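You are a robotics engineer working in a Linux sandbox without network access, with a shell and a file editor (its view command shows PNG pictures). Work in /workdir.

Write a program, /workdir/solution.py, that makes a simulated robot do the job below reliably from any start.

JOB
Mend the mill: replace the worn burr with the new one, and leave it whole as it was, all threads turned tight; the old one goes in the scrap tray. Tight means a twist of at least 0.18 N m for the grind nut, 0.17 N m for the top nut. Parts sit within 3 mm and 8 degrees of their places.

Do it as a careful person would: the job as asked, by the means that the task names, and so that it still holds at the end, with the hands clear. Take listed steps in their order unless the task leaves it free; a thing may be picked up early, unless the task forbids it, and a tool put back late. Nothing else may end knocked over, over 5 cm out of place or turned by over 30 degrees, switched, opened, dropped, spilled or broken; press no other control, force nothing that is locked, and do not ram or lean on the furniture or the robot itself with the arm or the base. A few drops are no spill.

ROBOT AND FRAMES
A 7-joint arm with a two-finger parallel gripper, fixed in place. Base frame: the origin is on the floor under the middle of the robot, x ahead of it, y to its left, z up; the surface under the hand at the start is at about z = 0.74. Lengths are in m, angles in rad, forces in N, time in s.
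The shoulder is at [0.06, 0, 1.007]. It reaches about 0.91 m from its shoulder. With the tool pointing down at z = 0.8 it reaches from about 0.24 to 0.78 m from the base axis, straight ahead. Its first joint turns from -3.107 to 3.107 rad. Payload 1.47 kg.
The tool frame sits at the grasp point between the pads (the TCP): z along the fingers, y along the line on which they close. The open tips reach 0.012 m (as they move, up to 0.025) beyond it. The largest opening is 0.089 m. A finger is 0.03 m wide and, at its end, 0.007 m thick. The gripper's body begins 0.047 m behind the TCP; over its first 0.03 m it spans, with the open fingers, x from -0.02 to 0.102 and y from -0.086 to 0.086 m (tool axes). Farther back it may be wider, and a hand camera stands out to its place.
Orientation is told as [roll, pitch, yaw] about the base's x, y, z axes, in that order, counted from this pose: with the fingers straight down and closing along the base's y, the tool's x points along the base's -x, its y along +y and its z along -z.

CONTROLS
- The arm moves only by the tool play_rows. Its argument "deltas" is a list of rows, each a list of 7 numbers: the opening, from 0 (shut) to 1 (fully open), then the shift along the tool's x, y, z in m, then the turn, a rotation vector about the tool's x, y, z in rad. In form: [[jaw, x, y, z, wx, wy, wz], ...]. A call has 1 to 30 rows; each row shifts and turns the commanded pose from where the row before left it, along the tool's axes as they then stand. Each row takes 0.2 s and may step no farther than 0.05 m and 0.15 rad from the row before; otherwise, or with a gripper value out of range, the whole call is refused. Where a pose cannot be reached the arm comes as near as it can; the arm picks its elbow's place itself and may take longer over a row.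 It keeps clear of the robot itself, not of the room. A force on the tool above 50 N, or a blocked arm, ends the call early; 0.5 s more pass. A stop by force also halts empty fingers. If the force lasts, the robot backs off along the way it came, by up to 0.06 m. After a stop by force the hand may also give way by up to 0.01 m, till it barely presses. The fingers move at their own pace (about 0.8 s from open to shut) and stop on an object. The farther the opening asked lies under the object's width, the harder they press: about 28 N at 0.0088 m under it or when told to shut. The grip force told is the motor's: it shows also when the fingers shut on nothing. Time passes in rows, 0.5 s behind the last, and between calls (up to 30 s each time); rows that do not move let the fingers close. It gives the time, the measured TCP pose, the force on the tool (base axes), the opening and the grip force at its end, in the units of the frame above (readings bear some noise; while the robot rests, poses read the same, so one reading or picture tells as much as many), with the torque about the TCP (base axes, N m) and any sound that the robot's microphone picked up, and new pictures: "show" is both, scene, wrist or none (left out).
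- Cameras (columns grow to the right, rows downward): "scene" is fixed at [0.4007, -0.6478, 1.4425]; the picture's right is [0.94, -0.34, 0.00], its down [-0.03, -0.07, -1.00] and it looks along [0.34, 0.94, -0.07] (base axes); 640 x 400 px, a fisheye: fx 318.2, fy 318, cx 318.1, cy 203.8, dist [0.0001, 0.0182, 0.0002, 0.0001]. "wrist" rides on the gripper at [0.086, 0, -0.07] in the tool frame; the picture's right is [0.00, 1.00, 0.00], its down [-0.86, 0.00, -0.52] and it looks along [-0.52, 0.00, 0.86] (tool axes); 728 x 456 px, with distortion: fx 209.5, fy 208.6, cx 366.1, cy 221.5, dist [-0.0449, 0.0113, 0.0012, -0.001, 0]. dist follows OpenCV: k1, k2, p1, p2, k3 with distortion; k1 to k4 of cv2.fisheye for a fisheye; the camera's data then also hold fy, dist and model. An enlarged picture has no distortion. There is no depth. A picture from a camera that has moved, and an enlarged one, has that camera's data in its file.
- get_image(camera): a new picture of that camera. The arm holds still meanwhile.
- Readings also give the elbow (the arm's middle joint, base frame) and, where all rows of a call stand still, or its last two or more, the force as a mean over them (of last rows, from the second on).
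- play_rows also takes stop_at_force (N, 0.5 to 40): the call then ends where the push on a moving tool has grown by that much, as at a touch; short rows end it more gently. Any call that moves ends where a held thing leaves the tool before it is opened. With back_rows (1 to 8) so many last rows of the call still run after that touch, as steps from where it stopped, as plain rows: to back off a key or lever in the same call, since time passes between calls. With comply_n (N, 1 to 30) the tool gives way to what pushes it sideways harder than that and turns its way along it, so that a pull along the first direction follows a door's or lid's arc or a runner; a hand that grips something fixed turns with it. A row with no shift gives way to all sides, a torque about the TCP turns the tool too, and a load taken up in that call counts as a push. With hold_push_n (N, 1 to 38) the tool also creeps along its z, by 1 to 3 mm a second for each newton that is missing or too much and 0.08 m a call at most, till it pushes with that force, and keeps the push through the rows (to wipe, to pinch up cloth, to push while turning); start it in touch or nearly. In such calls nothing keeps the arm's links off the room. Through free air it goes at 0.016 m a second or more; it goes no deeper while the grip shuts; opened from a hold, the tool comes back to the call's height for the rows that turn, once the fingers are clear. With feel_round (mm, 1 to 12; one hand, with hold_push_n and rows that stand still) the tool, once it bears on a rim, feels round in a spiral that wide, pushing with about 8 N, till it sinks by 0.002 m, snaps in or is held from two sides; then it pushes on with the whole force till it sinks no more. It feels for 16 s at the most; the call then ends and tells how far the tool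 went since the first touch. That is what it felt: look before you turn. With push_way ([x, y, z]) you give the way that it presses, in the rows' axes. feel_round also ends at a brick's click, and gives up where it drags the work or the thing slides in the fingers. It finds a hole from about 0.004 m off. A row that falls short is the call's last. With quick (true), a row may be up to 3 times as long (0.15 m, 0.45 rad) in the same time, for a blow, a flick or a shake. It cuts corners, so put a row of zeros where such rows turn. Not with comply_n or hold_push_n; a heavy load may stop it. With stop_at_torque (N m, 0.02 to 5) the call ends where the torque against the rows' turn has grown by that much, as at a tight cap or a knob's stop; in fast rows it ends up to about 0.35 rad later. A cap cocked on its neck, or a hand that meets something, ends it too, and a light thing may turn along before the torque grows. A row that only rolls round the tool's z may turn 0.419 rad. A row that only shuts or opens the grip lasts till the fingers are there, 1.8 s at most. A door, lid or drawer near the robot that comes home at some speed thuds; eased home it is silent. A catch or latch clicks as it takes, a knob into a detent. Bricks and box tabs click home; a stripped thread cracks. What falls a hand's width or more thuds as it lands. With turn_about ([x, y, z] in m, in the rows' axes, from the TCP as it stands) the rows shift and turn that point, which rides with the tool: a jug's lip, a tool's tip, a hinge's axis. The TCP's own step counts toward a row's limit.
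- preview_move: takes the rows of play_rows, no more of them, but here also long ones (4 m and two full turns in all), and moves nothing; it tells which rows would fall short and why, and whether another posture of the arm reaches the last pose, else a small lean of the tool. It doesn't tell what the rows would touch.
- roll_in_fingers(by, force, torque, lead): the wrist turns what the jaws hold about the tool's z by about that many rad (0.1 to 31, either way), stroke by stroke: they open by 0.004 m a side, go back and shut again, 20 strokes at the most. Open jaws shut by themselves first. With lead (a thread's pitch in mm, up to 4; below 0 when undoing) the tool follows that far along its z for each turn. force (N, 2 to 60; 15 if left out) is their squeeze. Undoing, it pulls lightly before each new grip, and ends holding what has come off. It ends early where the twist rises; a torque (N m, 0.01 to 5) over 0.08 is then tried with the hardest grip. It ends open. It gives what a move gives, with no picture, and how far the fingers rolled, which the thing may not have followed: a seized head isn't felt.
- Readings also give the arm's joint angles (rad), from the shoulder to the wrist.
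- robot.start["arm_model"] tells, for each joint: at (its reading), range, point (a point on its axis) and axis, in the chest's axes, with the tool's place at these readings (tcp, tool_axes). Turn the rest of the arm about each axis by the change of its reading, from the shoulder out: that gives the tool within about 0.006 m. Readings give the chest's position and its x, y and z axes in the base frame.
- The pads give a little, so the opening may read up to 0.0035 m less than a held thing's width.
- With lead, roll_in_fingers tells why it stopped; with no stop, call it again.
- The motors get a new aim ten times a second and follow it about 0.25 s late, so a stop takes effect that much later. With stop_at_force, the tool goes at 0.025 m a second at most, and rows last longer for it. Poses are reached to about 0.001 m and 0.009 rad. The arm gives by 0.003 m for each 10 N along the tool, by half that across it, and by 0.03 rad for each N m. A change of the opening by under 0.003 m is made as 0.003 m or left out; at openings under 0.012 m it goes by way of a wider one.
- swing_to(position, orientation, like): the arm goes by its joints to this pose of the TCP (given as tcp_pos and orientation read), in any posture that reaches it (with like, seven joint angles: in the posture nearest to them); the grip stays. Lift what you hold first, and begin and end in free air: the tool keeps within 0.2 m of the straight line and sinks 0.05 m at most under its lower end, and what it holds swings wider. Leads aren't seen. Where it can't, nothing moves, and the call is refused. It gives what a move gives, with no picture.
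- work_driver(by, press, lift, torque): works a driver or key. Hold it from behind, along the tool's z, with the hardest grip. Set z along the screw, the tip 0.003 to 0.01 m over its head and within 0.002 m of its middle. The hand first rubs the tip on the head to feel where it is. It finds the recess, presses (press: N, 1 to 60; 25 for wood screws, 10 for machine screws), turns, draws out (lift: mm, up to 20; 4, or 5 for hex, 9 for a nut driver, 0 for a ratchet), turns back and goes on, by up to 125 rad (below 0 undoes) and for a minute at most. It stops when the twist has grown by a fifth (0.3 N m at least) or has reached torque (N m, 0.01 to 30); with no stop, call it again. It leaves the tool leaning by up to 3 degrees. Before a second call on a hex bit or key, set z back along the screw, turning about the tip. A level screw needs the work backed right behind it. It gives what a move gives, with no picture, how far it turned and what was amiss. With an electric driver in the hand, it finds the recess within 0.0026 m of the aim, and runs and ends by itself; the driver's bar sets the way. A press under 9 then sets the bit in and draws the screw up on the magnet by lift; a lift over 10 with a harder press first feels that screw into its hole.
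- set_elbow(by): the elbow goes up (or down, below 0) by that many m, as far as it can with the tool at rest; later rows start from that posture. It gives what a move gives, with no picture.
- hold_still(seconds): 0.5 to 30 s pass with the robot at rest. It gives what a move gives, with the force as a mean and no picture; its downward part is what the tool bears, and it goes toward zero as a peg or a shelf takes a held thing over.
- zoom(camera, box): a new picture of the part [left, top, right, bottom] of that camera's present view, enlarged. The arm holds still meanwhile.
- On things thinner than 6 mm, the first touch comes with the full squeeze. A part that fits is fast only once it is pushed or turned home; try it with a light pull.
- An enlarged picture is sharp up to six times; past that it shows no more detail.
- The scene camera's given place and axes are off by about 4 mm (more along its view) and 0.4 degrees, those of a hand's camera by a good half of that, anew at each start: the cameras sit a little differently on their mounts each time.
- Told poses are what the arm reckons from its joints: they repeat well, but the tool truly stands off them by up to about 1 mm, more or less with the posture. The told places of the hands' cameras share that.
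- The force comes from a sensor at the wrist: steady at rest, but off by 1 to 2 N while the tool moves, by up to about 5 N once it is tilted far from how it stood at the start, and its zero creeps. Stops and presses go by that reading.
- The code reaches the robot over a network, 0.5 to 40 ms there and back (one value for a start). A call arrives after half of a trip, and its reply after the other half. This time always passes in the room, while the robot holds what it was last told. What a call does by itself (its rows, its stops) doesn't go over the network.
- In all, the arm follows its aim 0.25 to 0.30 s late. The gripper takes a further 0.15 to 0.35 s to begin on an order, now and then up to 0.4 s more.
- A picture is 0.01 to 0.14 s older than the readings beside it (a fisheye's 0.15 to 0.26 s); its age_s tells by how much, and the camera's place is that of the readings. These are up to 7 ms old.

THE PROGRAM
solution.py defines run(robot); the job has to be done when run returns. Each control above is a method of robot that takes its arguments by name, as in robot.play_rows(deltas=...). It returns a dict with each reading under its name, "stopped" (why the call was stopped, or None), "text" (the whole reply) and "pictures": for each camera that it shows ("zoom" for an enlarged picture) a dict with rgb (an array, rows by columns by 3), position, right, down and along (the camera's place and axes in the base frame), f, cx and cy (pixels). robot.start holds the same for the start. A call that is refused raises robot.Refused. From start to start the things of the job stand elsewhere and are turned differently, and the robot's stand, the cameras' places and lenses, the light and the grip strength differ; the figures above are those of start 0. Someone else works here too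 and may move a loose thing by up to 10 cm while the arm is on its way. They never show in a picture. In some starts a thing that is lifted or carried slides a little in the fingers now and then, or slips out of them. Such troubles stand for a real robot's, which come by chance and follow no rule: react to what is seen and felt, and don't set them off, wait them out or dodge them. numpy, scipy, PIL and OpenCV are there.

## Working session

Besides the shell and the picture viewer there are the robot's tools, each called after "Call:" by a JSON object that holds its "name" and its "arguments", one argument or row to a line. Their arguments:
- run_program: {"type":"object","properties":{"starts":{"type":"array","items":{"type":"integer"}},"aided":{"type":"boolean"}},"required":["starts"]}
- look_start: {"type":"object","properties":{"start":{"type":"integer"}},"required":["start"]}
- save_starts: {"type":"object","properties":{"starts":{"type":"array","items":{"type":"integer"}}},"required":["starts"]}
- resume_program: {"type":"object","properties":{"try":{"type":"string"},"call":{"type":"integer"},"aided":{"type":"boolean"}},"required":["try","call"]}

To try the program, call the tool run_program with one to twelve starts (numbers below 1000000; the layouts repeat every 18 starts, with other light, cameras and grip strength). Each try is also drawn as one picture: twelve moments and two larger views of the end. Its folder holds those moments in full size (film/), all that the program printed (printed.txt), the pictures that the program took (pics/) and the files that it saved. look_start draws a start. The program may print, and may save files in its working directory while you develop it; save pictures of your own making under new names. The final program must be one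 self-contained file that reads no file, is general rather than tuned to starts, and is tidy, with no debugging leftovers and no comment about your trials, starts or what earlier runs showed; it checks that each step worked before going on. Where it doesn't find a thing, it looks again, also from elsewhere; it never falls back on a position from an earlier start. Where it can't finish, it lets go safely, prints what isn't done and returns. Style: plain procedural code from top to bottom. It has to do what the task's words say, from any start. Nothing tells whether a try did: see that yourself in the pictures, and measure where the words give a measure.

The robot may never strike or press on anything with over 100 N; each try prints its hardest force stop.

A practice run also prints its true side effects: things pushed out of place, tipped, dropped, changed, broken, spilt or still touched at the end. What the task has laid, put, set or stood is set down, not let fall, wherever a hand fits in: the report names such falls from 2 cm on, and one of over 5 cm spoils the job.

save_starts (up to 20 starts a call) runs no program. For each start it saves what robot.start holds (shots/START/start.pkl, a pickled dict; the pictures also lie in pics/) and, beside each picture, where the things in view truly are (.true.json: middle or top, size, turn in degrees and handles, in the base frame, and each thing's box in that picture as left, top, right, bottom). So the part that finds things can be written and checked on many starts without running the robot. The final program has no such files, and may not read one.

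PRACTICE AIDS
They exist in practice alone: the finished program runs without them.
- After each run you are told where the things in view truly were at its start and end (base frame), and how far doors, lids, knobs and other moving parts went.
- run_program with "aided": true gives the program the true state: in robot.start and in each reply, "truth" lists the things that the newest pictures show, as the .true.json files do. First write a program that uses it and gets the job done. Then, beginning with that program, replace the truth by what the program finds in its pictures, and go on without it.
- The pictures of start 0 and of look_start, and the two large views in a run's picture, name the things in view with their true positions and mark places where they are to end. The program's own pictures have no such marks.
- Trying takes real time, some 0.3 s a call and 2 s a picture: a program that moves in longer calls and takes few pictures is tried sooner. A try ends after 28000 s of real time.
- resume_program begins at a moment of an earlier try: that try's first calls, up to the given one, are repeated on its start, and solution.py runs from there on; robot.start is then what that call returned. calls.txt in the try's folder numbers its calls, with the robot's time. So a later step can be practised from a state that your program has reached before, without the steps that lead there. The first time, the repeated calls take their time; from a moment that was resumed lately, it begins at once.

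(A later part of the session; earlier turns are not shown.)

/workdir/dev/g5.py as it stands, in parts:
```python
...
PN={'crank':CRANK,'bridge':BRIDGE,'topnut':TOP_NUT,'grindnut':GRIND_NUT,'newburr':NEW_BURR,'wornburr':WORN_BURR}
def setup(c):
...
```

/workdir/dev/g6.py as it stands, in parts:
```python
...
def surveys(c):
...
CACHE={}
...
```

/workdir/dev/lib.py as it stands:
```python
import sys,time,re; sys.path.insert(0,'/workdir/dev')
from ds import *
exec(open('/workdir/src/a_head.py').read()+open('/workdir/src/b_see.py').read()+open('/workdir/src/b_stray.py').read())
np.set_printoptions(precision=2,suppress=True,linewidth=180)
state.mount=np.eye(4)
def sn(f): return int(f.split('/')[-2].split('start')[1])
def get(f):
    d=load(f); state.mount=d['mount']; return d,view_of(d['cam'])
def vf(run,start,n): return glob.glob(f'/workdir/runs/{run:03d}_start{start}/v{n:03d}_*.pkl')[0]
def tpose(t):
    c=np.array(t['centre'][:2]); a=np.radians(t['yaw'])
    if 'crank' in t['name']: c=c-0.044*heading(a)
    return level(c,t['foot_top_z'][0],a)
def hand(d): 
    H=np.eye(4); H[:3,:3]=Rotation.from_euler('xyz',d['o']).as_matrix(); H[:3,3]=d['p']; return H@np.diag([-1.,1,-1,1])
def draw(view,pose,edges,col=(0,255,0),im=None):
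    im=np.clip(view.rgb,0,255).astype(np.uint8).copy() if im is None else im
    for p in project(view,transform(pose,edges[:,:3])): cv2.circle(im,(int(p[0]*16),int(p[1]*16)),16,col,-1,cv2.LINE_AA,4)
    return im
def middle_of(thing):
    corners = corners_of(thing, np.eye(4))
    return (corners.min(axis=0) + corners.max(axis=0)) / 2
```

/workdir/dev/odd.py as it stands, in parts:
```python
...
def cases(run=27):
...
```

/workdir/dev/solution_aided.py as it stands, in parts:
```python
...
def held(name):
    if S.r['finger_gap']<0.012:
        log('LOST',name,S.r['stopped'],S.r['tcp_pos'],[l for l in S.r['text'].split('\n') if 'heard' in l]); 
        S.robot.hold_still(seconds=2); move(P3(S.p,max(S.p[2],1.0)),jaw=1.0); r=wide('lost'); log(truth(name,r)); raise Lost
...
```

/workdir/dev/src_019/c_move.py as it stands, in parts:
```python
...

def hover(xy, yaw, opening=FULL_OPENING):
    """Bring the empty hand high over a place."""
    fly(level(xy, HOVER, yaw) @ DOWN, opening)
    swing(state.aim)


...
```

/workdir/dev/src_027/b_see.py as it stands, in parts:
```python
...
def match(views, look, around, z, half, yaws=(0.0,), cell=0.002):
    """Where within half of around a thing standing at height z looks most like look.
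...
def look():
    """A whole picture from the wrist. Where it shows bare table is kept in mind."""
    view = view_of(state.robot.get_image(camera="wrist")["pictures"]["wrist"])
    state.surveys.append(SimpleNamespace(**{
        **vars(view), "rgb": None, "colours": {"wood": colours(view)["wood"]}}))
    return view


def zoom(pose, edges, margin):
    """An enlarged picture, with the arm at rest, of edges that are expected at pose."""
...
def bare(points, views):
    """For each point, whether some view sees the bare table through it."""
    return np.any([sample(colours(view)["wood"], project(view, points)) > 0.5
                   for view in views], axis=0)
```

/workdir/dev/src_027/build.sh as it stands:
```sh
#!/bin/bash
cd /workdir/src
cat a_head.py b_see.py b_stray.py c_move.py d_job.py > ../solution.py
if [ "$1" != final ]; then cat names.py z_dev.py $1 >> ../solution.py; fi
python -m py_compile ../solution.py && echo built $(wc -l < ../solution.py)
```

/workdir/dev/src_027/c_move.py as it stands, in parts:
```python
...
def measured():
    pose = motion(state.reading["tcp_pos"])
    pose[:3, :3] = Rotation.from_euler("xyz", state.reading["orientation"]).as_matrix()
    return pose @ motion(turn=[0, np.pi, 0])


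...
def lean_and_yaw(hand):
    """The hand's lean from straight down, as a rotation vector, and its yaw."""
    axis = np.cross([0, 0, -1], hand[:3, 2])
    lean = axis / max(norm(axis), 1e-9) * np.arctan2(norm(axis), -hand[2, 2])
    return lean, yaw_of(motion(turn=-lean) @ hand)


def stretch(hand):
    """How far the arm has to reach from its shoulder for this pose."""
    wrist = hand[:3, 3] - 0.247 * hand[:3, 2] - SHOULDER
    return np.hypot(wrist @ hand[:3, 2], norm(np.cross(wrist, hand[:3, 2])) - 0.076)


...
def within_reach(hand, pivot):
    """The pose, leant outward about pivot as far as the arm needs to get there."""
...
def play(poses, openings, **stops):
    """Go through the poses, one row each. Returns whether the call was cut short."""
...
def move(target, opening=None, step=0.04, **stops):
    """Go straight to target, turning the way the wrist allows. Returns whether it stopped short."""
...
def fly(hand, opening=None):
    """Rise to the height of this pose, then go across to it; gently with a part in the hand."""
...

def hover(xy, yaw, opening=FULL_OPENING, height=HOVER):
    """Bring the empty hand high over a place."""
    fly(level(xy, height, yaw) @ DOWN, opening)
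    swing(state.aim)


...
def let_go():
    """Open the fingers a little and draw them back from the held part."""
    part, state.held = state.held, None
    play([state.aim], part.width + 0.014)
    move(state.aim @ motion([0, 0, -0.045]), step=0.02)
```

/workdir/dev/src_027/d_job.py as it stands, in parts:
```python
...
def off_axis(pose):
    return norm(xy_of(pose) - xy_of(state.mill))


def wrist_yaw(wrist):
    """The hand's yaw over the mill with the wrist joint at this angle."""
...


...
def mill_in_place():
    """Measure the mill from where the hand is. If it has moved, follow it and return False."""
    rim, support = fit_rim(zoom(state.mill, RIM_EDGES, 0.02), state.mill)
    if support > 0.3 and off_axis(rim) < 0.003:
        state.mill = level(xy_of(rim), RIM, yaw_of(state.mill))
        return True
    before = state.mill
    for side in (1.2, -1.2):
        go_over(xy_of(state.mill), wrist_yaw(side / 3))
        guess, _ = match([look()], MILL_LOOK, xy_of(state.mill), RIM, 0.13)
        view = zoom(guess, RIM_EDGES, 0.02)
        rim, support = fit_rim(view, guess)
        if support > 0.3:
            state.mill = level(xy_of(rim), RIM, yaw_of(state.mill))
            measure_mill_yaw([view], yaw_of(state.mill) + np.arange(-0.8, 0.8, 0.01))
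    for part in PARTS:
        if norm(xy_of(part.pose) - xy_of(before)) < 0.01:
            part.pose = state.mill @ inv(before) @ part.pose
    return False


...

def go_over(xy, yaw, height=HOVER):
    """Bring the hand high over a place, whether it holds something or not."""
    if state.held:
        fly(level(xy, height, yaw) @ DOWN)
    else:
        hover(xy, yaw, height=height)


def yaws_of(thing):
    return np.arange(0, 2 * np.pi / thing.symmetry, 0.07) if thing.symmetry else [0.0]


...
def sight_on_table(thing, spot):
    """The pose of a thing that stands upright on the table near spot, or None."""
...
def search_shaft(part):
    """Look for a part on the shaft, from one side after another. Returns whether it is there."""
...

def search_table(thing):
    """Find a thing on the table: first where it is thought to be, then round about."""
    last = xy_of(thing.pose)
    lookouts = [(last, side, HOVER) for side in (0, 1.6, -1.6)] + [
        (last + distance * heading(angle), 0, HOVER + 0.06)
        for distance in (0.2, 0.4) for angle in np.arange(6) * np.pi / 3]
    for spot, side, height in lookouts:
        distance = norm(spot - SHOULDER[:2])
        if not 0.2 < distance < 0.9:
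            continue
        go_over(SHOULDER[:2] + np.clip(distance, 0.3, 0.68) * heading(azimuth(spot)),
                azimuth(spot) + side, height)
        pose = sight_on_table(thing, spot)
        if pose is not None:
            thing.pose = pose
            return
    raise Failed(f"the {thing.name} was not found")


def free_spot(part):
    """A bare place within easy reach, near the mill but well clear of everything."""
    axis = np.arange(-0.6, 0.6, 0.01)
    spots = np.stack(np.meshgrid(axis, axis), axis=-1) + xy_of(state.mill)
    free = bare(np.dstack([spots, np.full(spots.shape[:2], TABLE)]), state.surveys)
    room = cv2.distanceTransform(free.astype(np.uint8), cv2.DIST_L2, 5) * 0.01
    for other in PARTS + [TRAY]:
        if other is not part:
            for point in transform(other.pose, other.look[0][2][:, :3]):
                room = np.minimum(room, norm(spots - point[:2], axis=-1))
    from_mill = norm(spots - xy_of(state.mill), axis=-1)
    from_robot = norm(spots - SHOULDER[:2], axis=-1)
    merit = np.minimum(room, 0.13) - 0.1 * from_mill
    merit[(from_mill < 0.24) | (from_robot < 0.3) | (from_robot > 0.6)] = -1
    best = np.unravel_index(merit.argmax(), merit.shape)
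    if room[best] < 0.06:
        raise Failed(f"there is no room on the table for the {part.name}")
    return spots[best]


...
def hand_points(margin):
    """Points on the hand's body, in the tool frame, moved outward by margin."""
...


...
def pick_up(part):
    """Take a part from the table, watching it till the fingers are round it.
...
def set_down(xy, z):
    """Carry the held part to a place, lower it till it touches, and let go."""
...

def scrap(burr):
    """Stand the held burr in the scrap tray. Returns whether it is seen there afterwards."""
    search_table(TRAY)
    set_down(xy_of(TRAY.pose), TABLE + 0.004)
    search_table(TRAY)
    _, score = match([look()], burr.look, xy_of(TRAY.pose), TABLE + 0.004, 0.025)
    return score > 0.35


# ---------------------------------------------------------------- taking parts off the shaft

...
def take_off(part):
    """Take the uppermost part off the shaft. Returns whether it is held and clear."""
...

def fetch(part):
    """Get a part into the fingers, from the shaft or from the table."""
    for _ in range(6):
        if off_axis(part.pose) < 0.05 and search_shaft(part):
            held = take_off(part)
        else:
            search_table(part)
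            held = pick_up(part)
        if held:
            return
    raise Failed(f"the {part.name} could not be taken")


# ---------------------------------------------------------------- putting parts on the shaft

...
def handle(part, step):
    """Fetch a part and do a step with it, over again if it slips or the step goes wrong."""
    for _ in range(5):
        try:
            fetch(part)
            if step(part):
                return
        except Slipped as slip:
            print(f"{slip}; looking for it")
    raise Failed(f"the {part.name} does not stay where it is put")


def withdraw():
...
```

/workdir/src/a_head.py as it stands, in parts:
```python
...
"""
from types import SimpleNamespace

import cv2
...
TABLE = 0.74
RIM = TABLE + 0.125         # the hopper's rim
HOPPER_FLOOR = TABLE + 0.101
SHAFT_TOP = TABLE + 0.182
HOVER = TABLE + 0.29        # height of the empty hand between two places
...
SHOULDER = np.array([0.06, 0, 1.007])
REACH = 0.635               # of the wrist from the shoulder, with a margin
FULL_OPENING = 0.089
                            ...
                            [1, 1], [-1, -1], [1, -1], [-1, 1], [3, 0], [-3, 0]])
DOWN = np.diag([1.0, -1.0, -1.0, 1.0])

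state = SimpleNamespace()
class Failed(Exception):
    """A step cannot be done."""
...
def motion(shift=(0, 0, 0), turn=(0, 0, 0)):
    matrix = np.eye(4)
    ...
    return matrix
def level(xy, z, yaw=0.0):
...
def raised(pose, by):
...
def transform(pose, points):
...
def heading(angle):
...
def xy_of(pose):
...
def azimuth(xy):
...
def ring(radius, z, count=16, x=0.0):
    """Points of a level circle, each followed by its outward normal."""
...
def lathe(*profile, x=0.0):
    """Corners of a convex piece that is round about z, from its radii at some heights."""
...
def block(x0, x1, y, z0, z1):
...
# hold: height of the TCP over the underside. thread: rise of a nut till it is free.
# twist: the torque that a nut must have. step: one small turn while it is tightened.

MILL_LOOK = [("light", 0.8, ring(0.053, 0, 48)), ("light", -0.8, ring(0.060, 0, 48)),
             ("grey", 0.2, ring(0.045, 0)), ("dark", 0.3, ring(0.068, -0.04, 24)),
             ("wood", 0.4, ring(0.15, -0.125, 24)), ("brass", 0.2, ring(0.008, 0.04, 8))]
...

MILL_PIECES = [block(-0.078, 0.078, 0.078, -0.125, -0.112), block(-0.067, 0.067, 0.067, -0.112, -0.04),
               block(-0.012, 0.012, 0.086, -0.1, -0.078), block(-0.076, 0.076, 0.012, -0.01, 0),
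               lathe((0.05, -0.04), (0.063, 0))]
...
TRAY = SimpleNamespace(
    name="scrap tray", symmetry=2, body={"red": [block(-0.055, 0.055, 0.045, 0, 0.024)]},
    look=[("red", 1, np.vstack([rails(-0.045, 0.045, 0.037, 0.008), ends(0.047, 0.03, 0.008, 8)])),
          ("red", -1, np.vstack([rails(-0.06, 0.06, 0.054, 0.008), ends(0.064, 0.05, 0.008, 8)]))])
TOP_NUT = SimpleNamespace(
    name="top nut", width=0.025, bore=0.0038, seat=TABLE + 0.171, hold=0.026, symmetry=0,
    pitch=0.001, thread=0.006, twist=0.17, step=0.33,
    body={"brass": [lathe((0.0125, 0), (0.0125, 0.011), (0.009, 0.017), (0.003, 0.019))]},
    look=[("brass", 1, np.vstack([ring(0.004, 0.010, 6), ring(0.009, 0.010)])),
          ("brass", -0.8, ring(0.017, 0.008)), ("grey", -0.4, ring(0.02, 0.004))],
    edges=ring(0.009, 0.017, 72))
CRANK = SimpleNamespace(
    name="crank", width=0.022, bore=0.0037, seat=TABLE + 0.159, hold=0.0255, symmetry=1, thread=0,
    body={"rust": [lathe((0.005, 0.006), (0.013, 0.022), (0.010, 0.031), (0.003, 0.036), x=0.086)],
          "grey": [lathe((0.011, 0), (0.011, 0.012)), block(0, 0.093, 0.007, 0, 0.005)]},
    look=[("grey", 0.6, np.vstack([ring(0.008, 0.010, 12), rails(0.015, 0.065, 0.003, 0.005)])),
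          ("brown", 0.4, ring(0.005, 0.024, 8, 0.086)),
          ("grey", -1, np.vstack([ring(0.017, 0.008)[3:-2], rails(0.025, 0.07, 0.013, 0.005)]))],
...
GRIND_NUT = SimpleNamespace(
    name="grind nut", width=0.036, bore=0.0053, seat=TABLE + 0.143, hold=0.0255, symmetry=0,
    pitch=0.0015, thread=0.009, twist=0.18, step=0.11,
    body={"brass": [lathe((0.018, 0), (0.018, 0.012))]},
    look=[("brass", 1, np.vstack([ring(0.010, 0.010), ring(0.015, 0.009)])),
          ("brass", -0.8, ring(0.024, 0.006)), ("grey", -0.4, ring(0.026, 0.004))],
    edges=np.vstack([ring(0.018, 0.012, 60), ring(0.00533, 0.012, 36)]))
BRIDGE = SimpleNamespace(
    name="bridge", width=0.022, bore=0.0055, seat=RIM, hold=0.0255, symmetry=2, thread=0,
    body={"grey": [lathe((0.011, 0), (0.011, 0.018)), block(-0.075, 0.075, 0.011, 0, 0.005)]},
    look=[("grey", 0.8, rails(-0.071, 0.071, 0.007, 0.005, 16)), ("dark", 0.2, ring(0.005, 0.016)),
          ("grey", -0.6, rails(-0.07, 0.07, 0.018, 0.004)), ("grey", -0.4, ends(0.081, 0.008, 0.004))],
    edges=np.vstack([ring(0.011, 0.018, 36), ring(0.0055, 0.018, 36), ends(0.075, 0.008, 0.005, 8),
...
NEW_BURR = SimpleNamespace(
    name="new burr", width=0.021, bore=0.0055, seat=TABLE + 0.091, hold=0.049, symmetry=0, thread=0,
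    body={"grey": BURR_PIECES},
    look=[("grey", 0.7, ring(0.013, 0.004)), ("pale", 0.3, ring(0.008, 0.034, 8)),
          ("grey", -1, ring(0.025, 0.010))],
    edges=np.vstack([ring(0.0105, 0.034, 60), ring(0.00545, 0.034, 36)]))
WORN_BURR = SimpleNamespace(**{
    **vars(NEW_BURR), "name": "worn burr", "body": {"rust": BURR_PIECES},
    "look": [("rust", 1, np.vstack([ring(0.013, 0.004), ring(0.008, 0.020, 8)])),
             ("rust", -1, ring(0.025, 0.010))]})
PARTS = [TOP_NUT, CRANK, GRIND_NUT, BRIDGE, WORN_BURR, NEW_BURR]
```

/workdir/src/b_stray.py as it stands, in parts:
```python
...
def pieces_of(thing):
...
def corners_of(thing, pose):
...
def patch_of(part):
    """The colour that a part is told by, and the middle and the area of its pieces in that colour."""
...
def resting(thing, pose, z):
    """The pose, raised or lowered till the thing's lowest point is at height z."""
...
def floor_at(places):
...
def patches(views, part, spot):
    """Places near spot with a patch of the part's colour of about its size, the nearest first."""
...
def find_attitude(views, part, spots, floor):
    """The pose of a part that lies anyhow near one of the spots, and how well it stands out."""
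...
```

View /tmp/c.png

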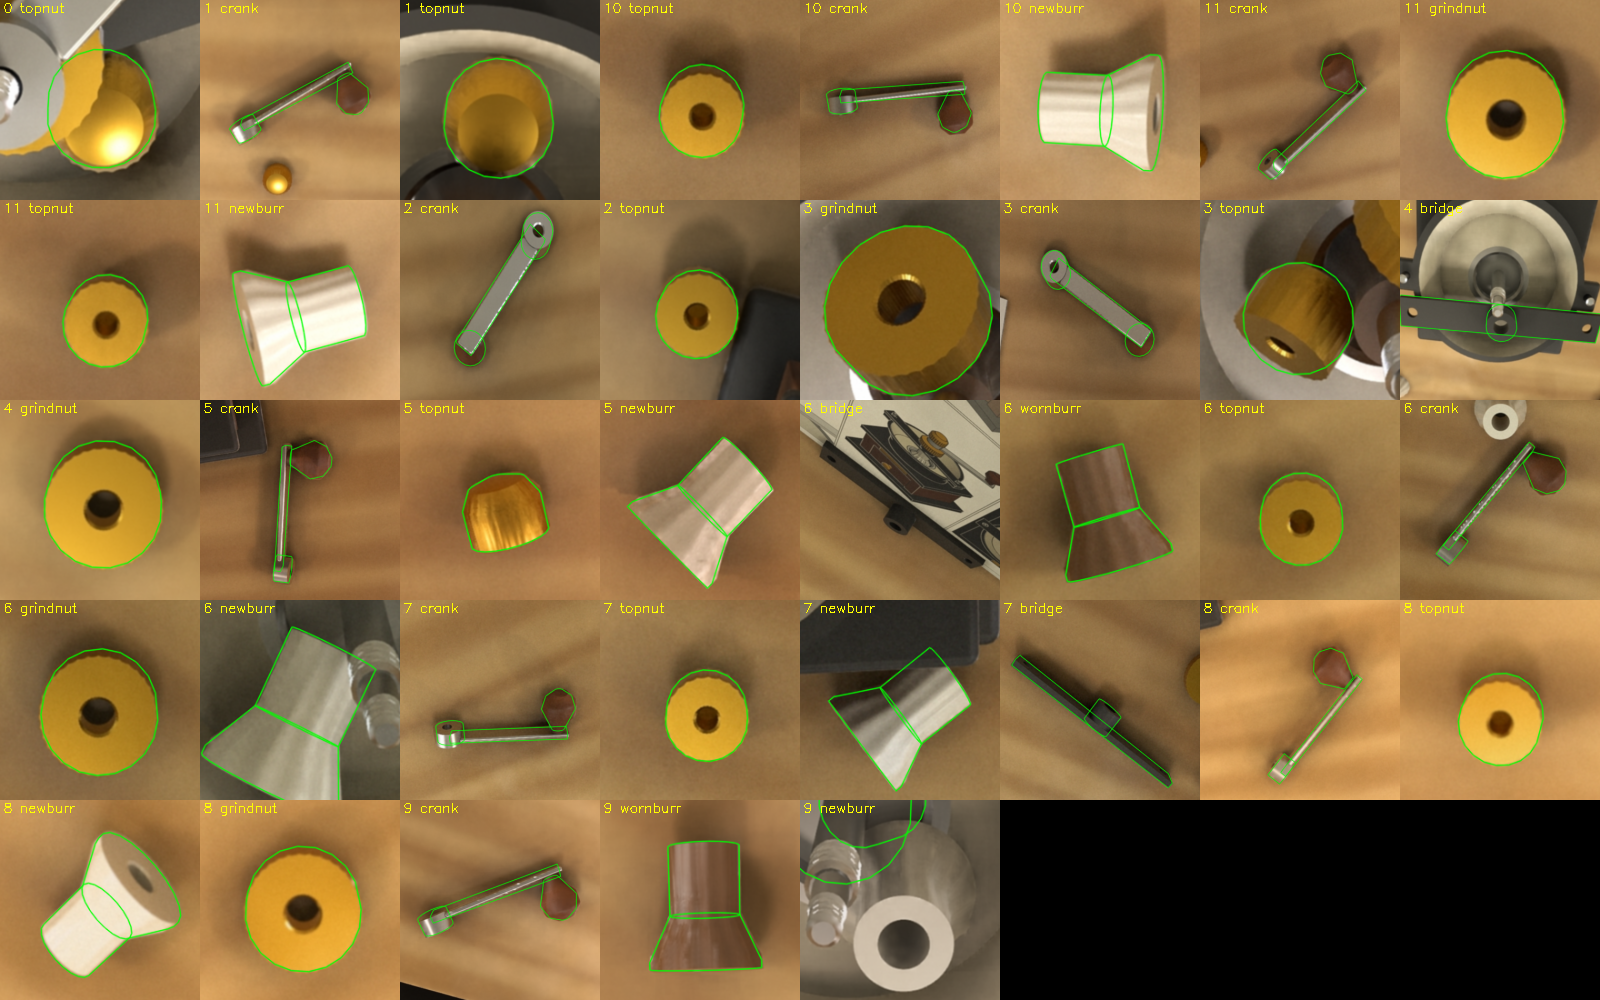

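```bash
cd /workdir/src; python - <<'E'
s=open('a_head.py').read()
s=s.replace("from types import SimpleNamespace\n","from itertools import product\nfrom types import SimpleNamespace\n")
a=s.index("MILL_PIECES = "); b=s.index("TRAY = ")
s=s[:a]+'''MILL_PIECES = [block(-0.078, 0.078, 0.078, -0.125, -0.112), block(-0.012, 0.012, 0.086, -0.1, -0.078),
               block(-0.067, 0.067, 0.067, -0.112, -0.04), block(-0.076, 0.076, 0.012, -0.01, 0),
               lathe((0.05, -0.04), (0.063, 0))]
HOPPER_STEPS = [lathe((0.056 - 0.004 * k, -0.002 - 0.0073 * k)) for k in range(4)]
BURR_PIECES = [lathe((0.017, 0), (0.017, 0.002), (0.0105, 0.015)),
               lathe((0.0105, 0.015), (0.0105, 0.034))]
ANY_WAY, ACROSS, ALONG = np.arange(72) * np.pi / 36, (0, np.pi), (np.pi / 2, -np.pi / 2)

'''+s[b:]
s=s.replace('''symmetry=2, body={"red": [block(-0.055, 0.055, 0.045, 0, 0.024)]},
''','''symmetry=2,
    body={"red": [block(-0.055, 0.055, 0.004, 0, 0.024) + [0, y, 0] for y in (-0.045, 0.045)]
          + [block(x - 0.004, x + 0.004, 0.045, 0, 0.024) for x in (-0.055, 0.055)]},
''')
s=s.replace('''(0.009, 0.017), (0.003, 0.019))]},
''','''(0.009, 0.017), (0.003, 0.019))]},
    handles=[((0, 0, 0.0055), ANY_WAY, 0.025, -1)],
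''')
s=s.replace('''block(0, 0.093, 0.007, 0, 0.005)]},
''','''block(0, 0.093, 0.007, 0, 0.005)]},
    handles=[((0, 0, 0.006), ACROSS, 0.022, -1), ((0.086, 0, 0.022), ALONG, 0.025, 0.006)],
''')
s=s.replace('''    body={"brass": [lathe((0.018, 0), (0.018, 0.012))]},
''','''    body={"brass": [lathe((0.018, 0), (0.018, 0.012))]},
    handles=[((0, 0, 0.006), ANY_WAY, 0.036, -1)],
''')
s=s.replace('''block(-0.075, 0.075, 0.011, 0, 0.005)]},
''','''block(-0.075, 0.075, 0.011, 0, 0.005)]},
    handles=[((0, 0, 0.009), ACROSS, 0.022, -1), ((0, 0, 0.014), ALONG, 0.022, 0.007)],
''')
s=s.replace('''    body={"grey": BURR_PIECES},
''','''    body={"grey": BURR_PIECES},
    handles=[((0, 0, 0.026), ANY_WAY, 0.021, 0.014), ((0, 0, 0.002), ANY_WAY, 0.034, -1)],
''')
s=s.replace('''# twist: the torque that a nut must have. step: one small turn while it is tightened.
''','''# twist: the torque that a nut must have. step: one small turn while it is tightened.
# body: convex pieces by colour. handles: where a fallen part can be gripped, each as
# its middle, the ways to close on it, its width and the height that fingers stay over.
''')
open('a_head.py','w').write(s)

s=open('d_job.py').read()
a=s.index("def search_table("); b=s.index("def free_spot(")
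s=s[:a]+'''def places_round(spot, distances):
    """The spot itself and places in rings round it, as far as the hand can look at them."""
    places = [spot] + [spot + distance * heading(angle)
                       for distance in distances for angle in np.arange(6) * np.pi / 3]
    return [place for place in places if 0.15 < norm(place - SHOULDER[:2]) < 0.95]


def search_from(thing, spot, side):
    """Look from one side for a thing standing upright near spot. Returns whether it is there."""
    go_over(spot, side)
    pose = sight_on_table(thing, spot)
    if pose is not None:
        thing.pose = pose
    return pose is not None


def search_table(thing):
    """Find an upright thing on the table: first where it is thought to be, then round about."""
    if not any(search_from(thing, spot, side)
               for spot in places_round(xy_of(thing.pose), (0.2, 0.4)) for side in SIDES):
        raise Failed(f"the {thing.name} was not found")


'''+s[b:]
a=s.index("def go_over("); b=s.index("def yaws_of(")
s=s[:a]+'''def go_over(spot, side):
    """Bring the hand high over a place, or near it, with the camera so far round to one side."""
    xy = SHOULDER[:2] + np.clip(norm(spot - SHOULDER[:2]), 0.3, 0.68) * heading(azimuth(spot))
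    if state.held:
        fly(level(xy, HOVER, azimuth(spot) + side) @ DOWN)
    else:
        hover(xy, azimuth(spot) + side)


'''+s[b:]
s=s.replace('''    for side in (1.2, -1.2):
        go_over(xy_of(state.mill), wrist_yaw(side / 3))
''','''    for side in (-0.4, 0.4):
        go_over(xy_of(state.mill), side)
''')
a=s.index("def scrap("); b=s.index("# ---------------------------------------------------------------- taking parts off")
s=s[:a]+'''def in_tray(burr):
    """Look whether the burr is in the scrap tray."""
    search_table(TRAY)
    pose, score = match([look()], burr.look, xy_of(TRAY.pose), TABLE + 0.004, 0.035)
    return score > 0.35 and (abs((inv(TRAY.pose) @ pose)[:2, 3]) < [0.05, 0.04]).all()


def scrap(burr):
    """Stand the held burr in the scrap tray. Returns whether it is seen there afterwards."""
    search_table(TRAY)
    set_down(xy_of(TRAY.pose), TABLE + 0.004)
    return in_tray(burr)


# ---------------------------------------------------------------- recovering a fallen part

def from_three_sides(spot, take_picture):
    views = []
    for side in (-2.1, 0, 2.1):
        go_over(spot, side)
        views.append(take_picture())
    return views


def inspect(part, spots, floor):
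    """Look closely for a part near the spots. Returns its likeliest pose and how well it shows."""
    middle = level(np.mean(spots, axis=0), floor + 0.01)
    radius = norm(corners_of(part, motion(-patch_of(part).middle)), axis=1).max()
    radius += np.ptp(spots, axis=0).max() / 2
    views = from_three_sides(xy_of(middle), lambda: zoom(middle, ring(radius, 0), 0.015))
    pose, merit = find_attitude(views, part, spots, floor)
    lowest = corners_of(part, pose)[:, 2].min()
    return resting(part, pose, max(lowest, floor)), merit


def find_fallen(part):
    """The pose of a part that lies anyhow: by its colour, or else by its edges on the mill."""
    for place in places_round(xy_of(part.pose), (0.35,)):
        for spot in patches(from_three_sides(place, look), part, place)[:3]:
            pose, merit = inspect(part, [spot], floor_at(spot))
            if merit > 0.35:
                return pose
    pose, merit = inspect(part, xy_of(state.mill) + ring(0.028, 0, 24)[:, :2],
                          RIM if part.symmetry else HOPPER_FLOOR)
    if merit < 0.08:
        raise Failed(f"the {part.name} was not found")
    return pose


def cells(points):
    """Where points lie on a map from above, of 2 m by 2 m round the robot."""
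    return np.clip(points[:, :2] * 500 + 500, 0, 999).astype(np.int32)


def relief(part):
    """A map from above of the heights of the table and of all on it but this part."""
    pieces = [transform(state.mill, lathe((0.007, SHAFT_TOP - RIM)))]
    pieces += [transform(thing.pose, piece) for thing in PARTS + [TRAY] if thing is not part
               for piece in pieces_of(thing)]
    pieces.sort(key=lambda corners: corners[:, 2].max())
    heights = np.full((1000, 1000), TABLE)
    for corners in [transform(state.mill, piece) for piece in MILL_PIECES + HOPPER_STEPS] + pieces:
        cv2.fillConvexPoly(heights, cv2.convexHull(cells(corners)), corners[:, 2].max())
    return heights


def clearance(points, heights):
    x, y = cells(points).T
    return (points[:, 2] - heights[y, x]).min()


def finger_points(width):
    """Points of the space that the fingers take as they close on this width, in the tool frame."""
    return np.array([[x, side * (width / 2 + y), z]
                     for x in np.linspace(-0.016, 0.016, 7) for z in np.arange(0.024, -0.048, -0.006)
                     for y in (0.002, 0.008, np.interp(-z, [-0.006, 0.016, 0.047], [0.013, 0.017, 0.03]))
                     for side in (1, -1)])


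def best_tilt(part, grip):
    """The tilt of the hand at the table that brings the part nearest to upright, and how near.

    A long part is not stood on its end.
    """
    poses = TILTS @ grip
    merits = poses[:, 2, 2] - (2 * abs(poses[:, 2, 0]) if part.symmetry else 0)
    return TILTS[merits.argmax()], merits.max()


def plan_grip(part):
    """Of the grips that have room, the one that rights a fallen part best, and its width."""
    choices = []
    for rank, (middle, turns, width, lowest) in enumerate(part.handles):
        for turn, pitch in product(turns, np.arange(-31, 32) * 0.1):
            grip = motion(turn=[0, pitch, 0]) @ level((0, 0), 0, -turn) @ DOWN @ motion(-np.array(middle))
            hand = part.pose @ inv(grip)
            if abs(hand[2, 1]) < 0.45 and hand[2, 2] < -0.7:
                merit = best_tilt(part, grip)[1] - 0.1 * (abs(hand[2, 0]) + 2 * rank) - abs(hand[2, 1])
                choices.append((merit, grip, width, lowest))
    room = bare(np.array([transform(part.pose @ inv(grip), hand_points(0.01))
                          for _, grip, _, _ in choices]).reshape(-1, 56, 3), state.surveys).mean(axis=1)
    choices = [(merit + free - 10 * abs(x) - 8 * z, motion([x, 0, z]) @ grip, width, lowest)
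               for (merit, grip, width, lowest), free in zip(choices, room)
               for x in (-0.01, -0.005, 0, 0.005, 0.01) for z in (0.012, 0.016, 0.02)]
    heights = relief(part)
    fingers = {width: finger_points(width) for _, _, width, _ in part.handles}
    for _, grip, width, lowest in sorted(choices, key=lambda choice: -choice[0]):
        hand = part.pose @ inv(grip)
        if (stretch(hand) < REACH and transform(inv(grip), fingers[width])[:, 2].min() > lowest
                and clearance(transform(hand, np.vstack([fingers[width], PALM])), heights) > 0.001):
            return grip, width
    raise Failed(f"the {part.name} lies where the fingers cannot get at it")


def take_fallen(part):
    """Grip a part as it lies and lift it. Returns whether it is held."""
    grip, width = plan_grip(part)
    hand = part.pose @ inv(grip)
    hover(xy_of(hand), lean_and_yaw(hand)[1], width + 0.012)
    fly(raised(hand, HOVER - hand[2, 3]))
    move(within_reach(raised(hand, 0.12), hand[:3, 3] + [0, 0, 0.12]))
    move(raised(hand, 0.05), step=0.02)
    if move(hand, step=0.004, stop_at_force=4):
        move(raised(state.aim, 0.001))
    if state.aim[2, 3] < hand[2, 3] + 0.008:
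        play([state.aim], 0)
        if abs(state.reading["finger_gap"] - width) < 0.004:
            state.held, state.grip = part, inv(measured()) @ part.pose
            if not move(raised(state.aim, 0.04), step=0.005, stop_at_force=5):
                return True
    state.held = None
    play([state.aim], width + 0.012)
    return False


def set_upright(part):
    """Set the held part on a free spot, as nearly upright as the hand can be tilted.

    The fingers point sideways from the robot, which keeps the wrist off the table.
    """
    spot, heights = free_spot(part), relief(part)
    tilt, _ = best_tilt(part, state.grip)
    below = np.vstack([corners_of(part, state.grip), finger_points(part.width), PALM])
    tilt = raised(tilt, TABLE - transform(tilt, below)[:, 2].min())
    middle = transform(tilt @ state.grip, patch_of(part).middle / 2)
    hands = [level(spot, 0, azimuth(spot) + side) @ level(-middle, 0) @ tilt
             for side in (1.6, -1.6, 1.25, -1.25, 1.95, -1.95)]
    arm = np.vstack([below[::5], *(lathe((0.05, z)) for z in np.arange(-0.1, -0.31, -0.04))])
    hand = max(hands, key=lambda hand: bare(transform(raised(hand, 0.01), arm), state.surveys).mean()
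               + 20 * min(clearance(transform(hand, arm), heights), -0.002))
    fly(raised(hand, HOVER - hand[2, 3]))
    move(raised(hand, 0.04), step=0.02)
    move(raised(hand, -0.005), step=0.003, stop_at_force=3)
    move(raised(state.aim, 0.002))
    part.pose = measured() @ state.grip
    let_go()


def recover(part):
    """Find a part that is not standing where it should, and stand it on a free spot."""
    part.pose = find_fallen(part)
    if take_fallen(part):
        set_upright(part)


'''+s[b:]
a=s.index("def fetch("); b=s.index("# ---------------------------------------------------------------- putting parts on")
s=s[:a]+'''def fetch(part):
    """Get a part into the fingers: from the shaft, from the table or from where it fell."""
    for _ in range(8):
        if off_axis(part.pose) < 0.05 and search_shaft(part):
            if take_off(part):
                return
        elif any(search_from(part, xy_of(part.pose), side) and pick_up(part) for side in SIDES):
            return
        else:
            recover(part)
    raise Failed(f"the {part.name} could not be taken")


'''+s[b:]
s=s.replace('''            print(f"{slip}; looking for it")
''','''            print(f"{slip}; looking for it")
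            if step is scrap and in_tray(part):
                return
''')
s=s.replace("    for _ in range(5):\n        try:\n            fetch(part)","    for _ in range(8):\n        try:\n            fetch(part)")
open('d_job.py','w').write(s)

s=open('a_head.py').read()
s=s.replace('''DOWN = np.diag''','''SIDES = (0, 1.6, -1.6)      # where the camera stands for one look after another
DOWN = np.diag''')
s=s.replace('''PARTS = [TOP_NUT, CRANK, GRIND_NUT, BRIDGE, WORN_BURR, NEW_BURR]
''','''PARTS = [TOP_NUT, CRANK, GRIND_NUT, BRIDGE, WORN_BURR, NEW_BURR]

# The underside of the hand's body, and the tilts that the hand can take at the table.
PALM = np.array([[x, y, -0.046] for x in np.linspace(-0.021, 0.103, 15)
                 for y in np.linspace(-0.087, 0.087, 21)])
TILTS = np.array([DOWN @ motion(turn=[0, pitch, 0]) for pitch in np.arange(-10, 24) * 0.05]
                 + [DOWN @ motion(turn=[lean, 0, 0]) for lean in (-0.7, 0.7)])
''')
open('a_head.py','w').write(s)
s=open('c_move.py').read()
s=s.replace('''def hover(xy, yaw, opening=FULL_OPENING, height=HOVER):''','''def hover(xy, yaw, opening=FULL_OPENING):''').replace("fly(level(xy, height, yaw) @ DOWN, opening)","fly(level(xy, HOVER, yaw) @ DOWN, opening)")
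open('c_move.py','w').write(s)
E
cat > names.py <<'E'
_LOUD='find_mill study_mill search_table search_from search_shaft pick_up park take_off grip_on_shaft unscrew put_on run_down start_thread tighten refit scrap point_crank handle withdraw recover find_fallen take_fallen set_upright'
_QUIET='match sight mill_in_place calibrate crank_angle crank_error free_spot choose_grip comes_free lift_off feel_down close_on seated inspect plan_grip in_tray'
E
./build.sh; cd ../dev; cat > g8.py <<'E'
import sys,time; sys.path.insert(0,'/workdir/dev')
import g6; from g6 import *
import lib
G=lib.__dict__
exec(open('/workdir/src/c_move.py').read()+open('/workdir/src/d_job.py').read(),G)
last=None
for c in cases():
    if not c['truth'] or (len(sys.argv)>1 and c['name'] not in sys.argv[1:]): continue
    if c['start']!=last: CACHE.clear(); last=c['start']
    vs=setup(c); p=PN[c['name']]; t=c['truth']; ce=np.array(t['centre']); state.surveys=surveys(c)
    TRAY.pose=level(xy_of(state.mill)+[0.03,-0.26],TABLE,np.pi/2)
    ps=patches([get(f)[1] for f in c['files'][0::2]],p,ce[:2])
    if ps and norm(ps[0]-ce[:2])<0.06: spots,floor=ps[:1],TABLE if ce[2]<0.8 else HOPPER_FLOOR
    else: spots,floor=xy_of(state.mill)+ring(0.028,0,24)[:,:2],RIM if p.symmetry else HOPPER_FLOOR
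    pose,q=find_attitude(vs,p,spots,floor); p.pose=resting(p,pose,max(floor,corners_of(p,pose)[:,2].min())); t0=time.time()
    try:
        g,w=G['plan_grip'](p); h=p.pose@inv(g); tl,m=G['best_tilt'](p,g)
        mid=[x[0] for x in p.handles if x[2]==w][-1]
        r=f"w {w} pitch {np.arcsin(h[2,0]):.2f} lean {np.arcsin(h[2,1]):.2f} off {transform(g,mid).round(3)*1000} tcp z {h[2,3]-floor:.3f} set pitch {np.arcsin(tl[2,0]):.2f} lean {np.arcsin(tl[2,1]):.2f} left {np.degrees(np.arccos((tl@g)[2,2])):.0f}"
    except Failed as e: r=str(e)
    print(f"{c['start']:2d} {c['name']:9s} z{ce[2]:.2f} tilt {np.degrees(np.arccos(pose[2,2])):4.0f} {time.time()-t0:.1f}s",r,flush=True)
E
python g8.py
```

```text
built 1525
 0 topnut    z0.85 tilt    1 1.4s the top nut lies where the fingers cannot get at it
 1 crank     z0.75 tilt   94 0.0s w 0.025 pitch -0.15 lean -0.02 off [-5.  0. 16.] tcp z 0.029 set pitch 1.15 lean 0.00 left 20
 1 topnut    z0.85 tilt    1 1.4s the top nut lies where the fingers cannot get at it
10 topnut    z0.75 tilt  172 0.4s w 0.025 pitch -0.68 lean 0.00 off [ 5.  0. 16.] tcp z 0.030 set pitch 1.15 lean 0.00 left 83
10 crank     z0.75 tilt   97 0.0s w 0.025 pitch -0.30 lean -0.02 off [-5.  0. 20.] tcp z 0.030 set pitch 1.15 lean 0.00 left 14
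10 newburr   z0.75 tilt  101 0.4s w 0.021 pitch -0.27 lean -0.01 off [-5.  0. 20.] tcp z 0.030 set pitch 1.15 lean 0.00 left 20
11 crank     z0.75 tilt   83 0.0s w 0.025 pitch -0.45 lean -0.01 off [ 0.  0. 20.] tcp z 0.031 set pitch 1.00 lean 0.00 left 0
11 grindnut  z0.75 tilt  180 0.8s w 0.036 pitch -0.04 lean -0.00 off [ 0.  0. 20.] tcp z 0.026 set pitch 1.15 lean 0.00 left 112
11 topnut    z0.75 tilt  174 0.4s w 0.025 pitch -0.64 lean -0.00 off [ 0.  0. 20.] tcp z 0.031 set pitch 1.15 lean 0.00 left 72
11 newburr   z0.75 tilt  101 0.4s w 0.021 pitch -0.26 lean 0.04 off [-5.  0. 20.] tcp z 0.030 set pitch 1.15 lean 0.00 left 20
 2 crank     z0.75 tilt  168 0.0s the crank lies where the fingers cannot get at it
 2 topnut    z0.75 tilt  176 0.5s w 0.025 pitch -0.41 lean -0.02 off [ 0.  0. 20.] tcp z 0.032 set pitch 1.15 lean 0.00 left 95
 3 grindnut  z0.86 tilt  131 0.2s w 0.036 pitch -0.79 lean -0.00 off [ 0.  0. 20.] tcp z 0.032 set pitch 1.15 lean 0.00 left 20
 3 crank     z0.75 tilt  167 0.0s the crank lies where the fingers cannot get at it
 3 topnut    z0.85 tilt   21 1.3s the top nut lies where the fingers cannot get at it
 4 bridge    z0.87 tilt    1 0.1s w 0.022 pitch -0.00 lean 0.01 off [ 0.  0. 20.] tcp z 0.035 set pitch 0.00 lean 0.00 left 0
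 4 grindnut  z0.75 tilt  179 0.6s w 0.036 pitch -0.37 lean -0.00 off [10.  0. 20.] tcp z 0.029 set pitch 1.15 lean 0.00 left 95
 5 crank     z0.75 tilt   83 0.0s w 0.025 pitch -0.04 lean -0.01 off [-5.  0. 12.] tcp z 0.026 set pitch 1.15 lean 0.00 left 14
 5 topnut    z0.75 tilt   92 0.2s w 0.025 pitch -0.21 lean -0.02 off [ 0.  0. 16.] tcp z 0.029 set pitch 1.15 lean 0.00 left 14
 5 newburr   z0.75 tilt  103 0.5s w 0.034 pitch 0.79 lean -0.01 off [ 0.  0. 20.] tcp z 0.031 set pitch -0.50 lean 0.00 left 29
 6 bridge    z0.75 tilt    9 0.0s w 0.022 pitch 0.01 lean 0.10 off [-0.  0.  7.] tcp z 0.030 set pitch -0.10 lean 0.00 left 0
 6 wornburr  z0.75 tilt  102 0.4s w 0.021 pitch -0.29 lean -0.03 off [-5.  0. 20.] tcp z 0.030 set pitch 1.15 lean 0.00 left 20
 6 topnut    z0.75 tilt  178 0.4s w 0.025 pitch -0.71 lean 0.00 off [ 5.  0. 20.] tcp z 0.033 set pitch 1.15 lean 0.00 left 72
 6 crank     z0.75 tilt   79 0.0s w 0.025 pitch 0.68 lean -0.01 off [ 0.  0. 20.] tcp z 0.030 set pitch -0.50 lean 0.00 left 11
 6 grindnut  z0.75 tilt  178 0.8s w 0.036 pitch -0.31 lean -0.00 off [10.  0. 20.] tcp z 0.029 set pitch 1.15 lean 0.00 left 95
 6 newburr   z0.85 tilt  107 1.0s the new burr lies where the fingers cannot get at it
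 7 crank     z0.75 tilt   85 0.0s w 0.025 pitch -0.08 lean 0.04 off [-5.  0. 12.] tcp z 0.028 set pitch 1.15 lean 0.00 left 14
 7 topnut    z0.75 tilt  178 0.4s w 0.025 pitch -0.61 lean -0.00 off [ 0.  0. 20.] tcp z 0.030 set pitch 1.15 lean 0.00 left 77
 7 newburr   z0.75 tilt  102 0.9s the new burr lies where the fingers cannot get at it
 7 bridge    z0.75 tilt   91 0.0s w 0.022 pitch 0.19 lean 0.01 off [10.  0. 20.] tcp z 0.029 set pitch -0.50 lean 0.00 left 52
 8 crank     z0.75 tilt  100 0.0s w 0.025 pitch 0.74 lean -0.09 off [ 0.  0. 20.] tcp z 0.032 set pitch -0.50 lean 0.00 left 29
 8 topnut    z0.75 tilt  172 0.4s w 0.025 pitch -0.70 lean -0.00 off [ 5.  0. 20.] tcp z 0.034 set pitch 1.15 lean 0.00 left 66
 8 newburr   z0.75 tilt  102 0.5s w 0.021 pitch -0.38 lean -0.01 off [-5.  0. 20.] tcp z 0.030 set pitch 1.15 lean 0.00 left 14
 8 grindnut  z0.75 tilt  179 0.9s w 0.036 pitch -0.33 lean 0.00 off [10.  0. 20.] tcp z 0.029 set pitch 1.15 lean 0.00 left 95
 9 crank     z0.75 tilt   85 0.0s w 0.025 pitch 0.58 lean 0.02 off [ 0.  0. 20.] tcp z 0.031 set pitch -0.50 lean 0.00 left 23
 9 wornburr  z0.75 tilt  102 0.4s w 0.034 pitch -0.08 lean -0.03 off [ 0.  0. 12.] tcp z 0.029 set pitch 1.15 lean 0.00 left 32
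 9 newburr   z0.86 tilt  160 1.0s w 0.034 pitch -0.79 lean -0.00 off [ 0.  0. 12.] tcp z 0.042 set pitch 1.15 lean 0.00 left 49
```

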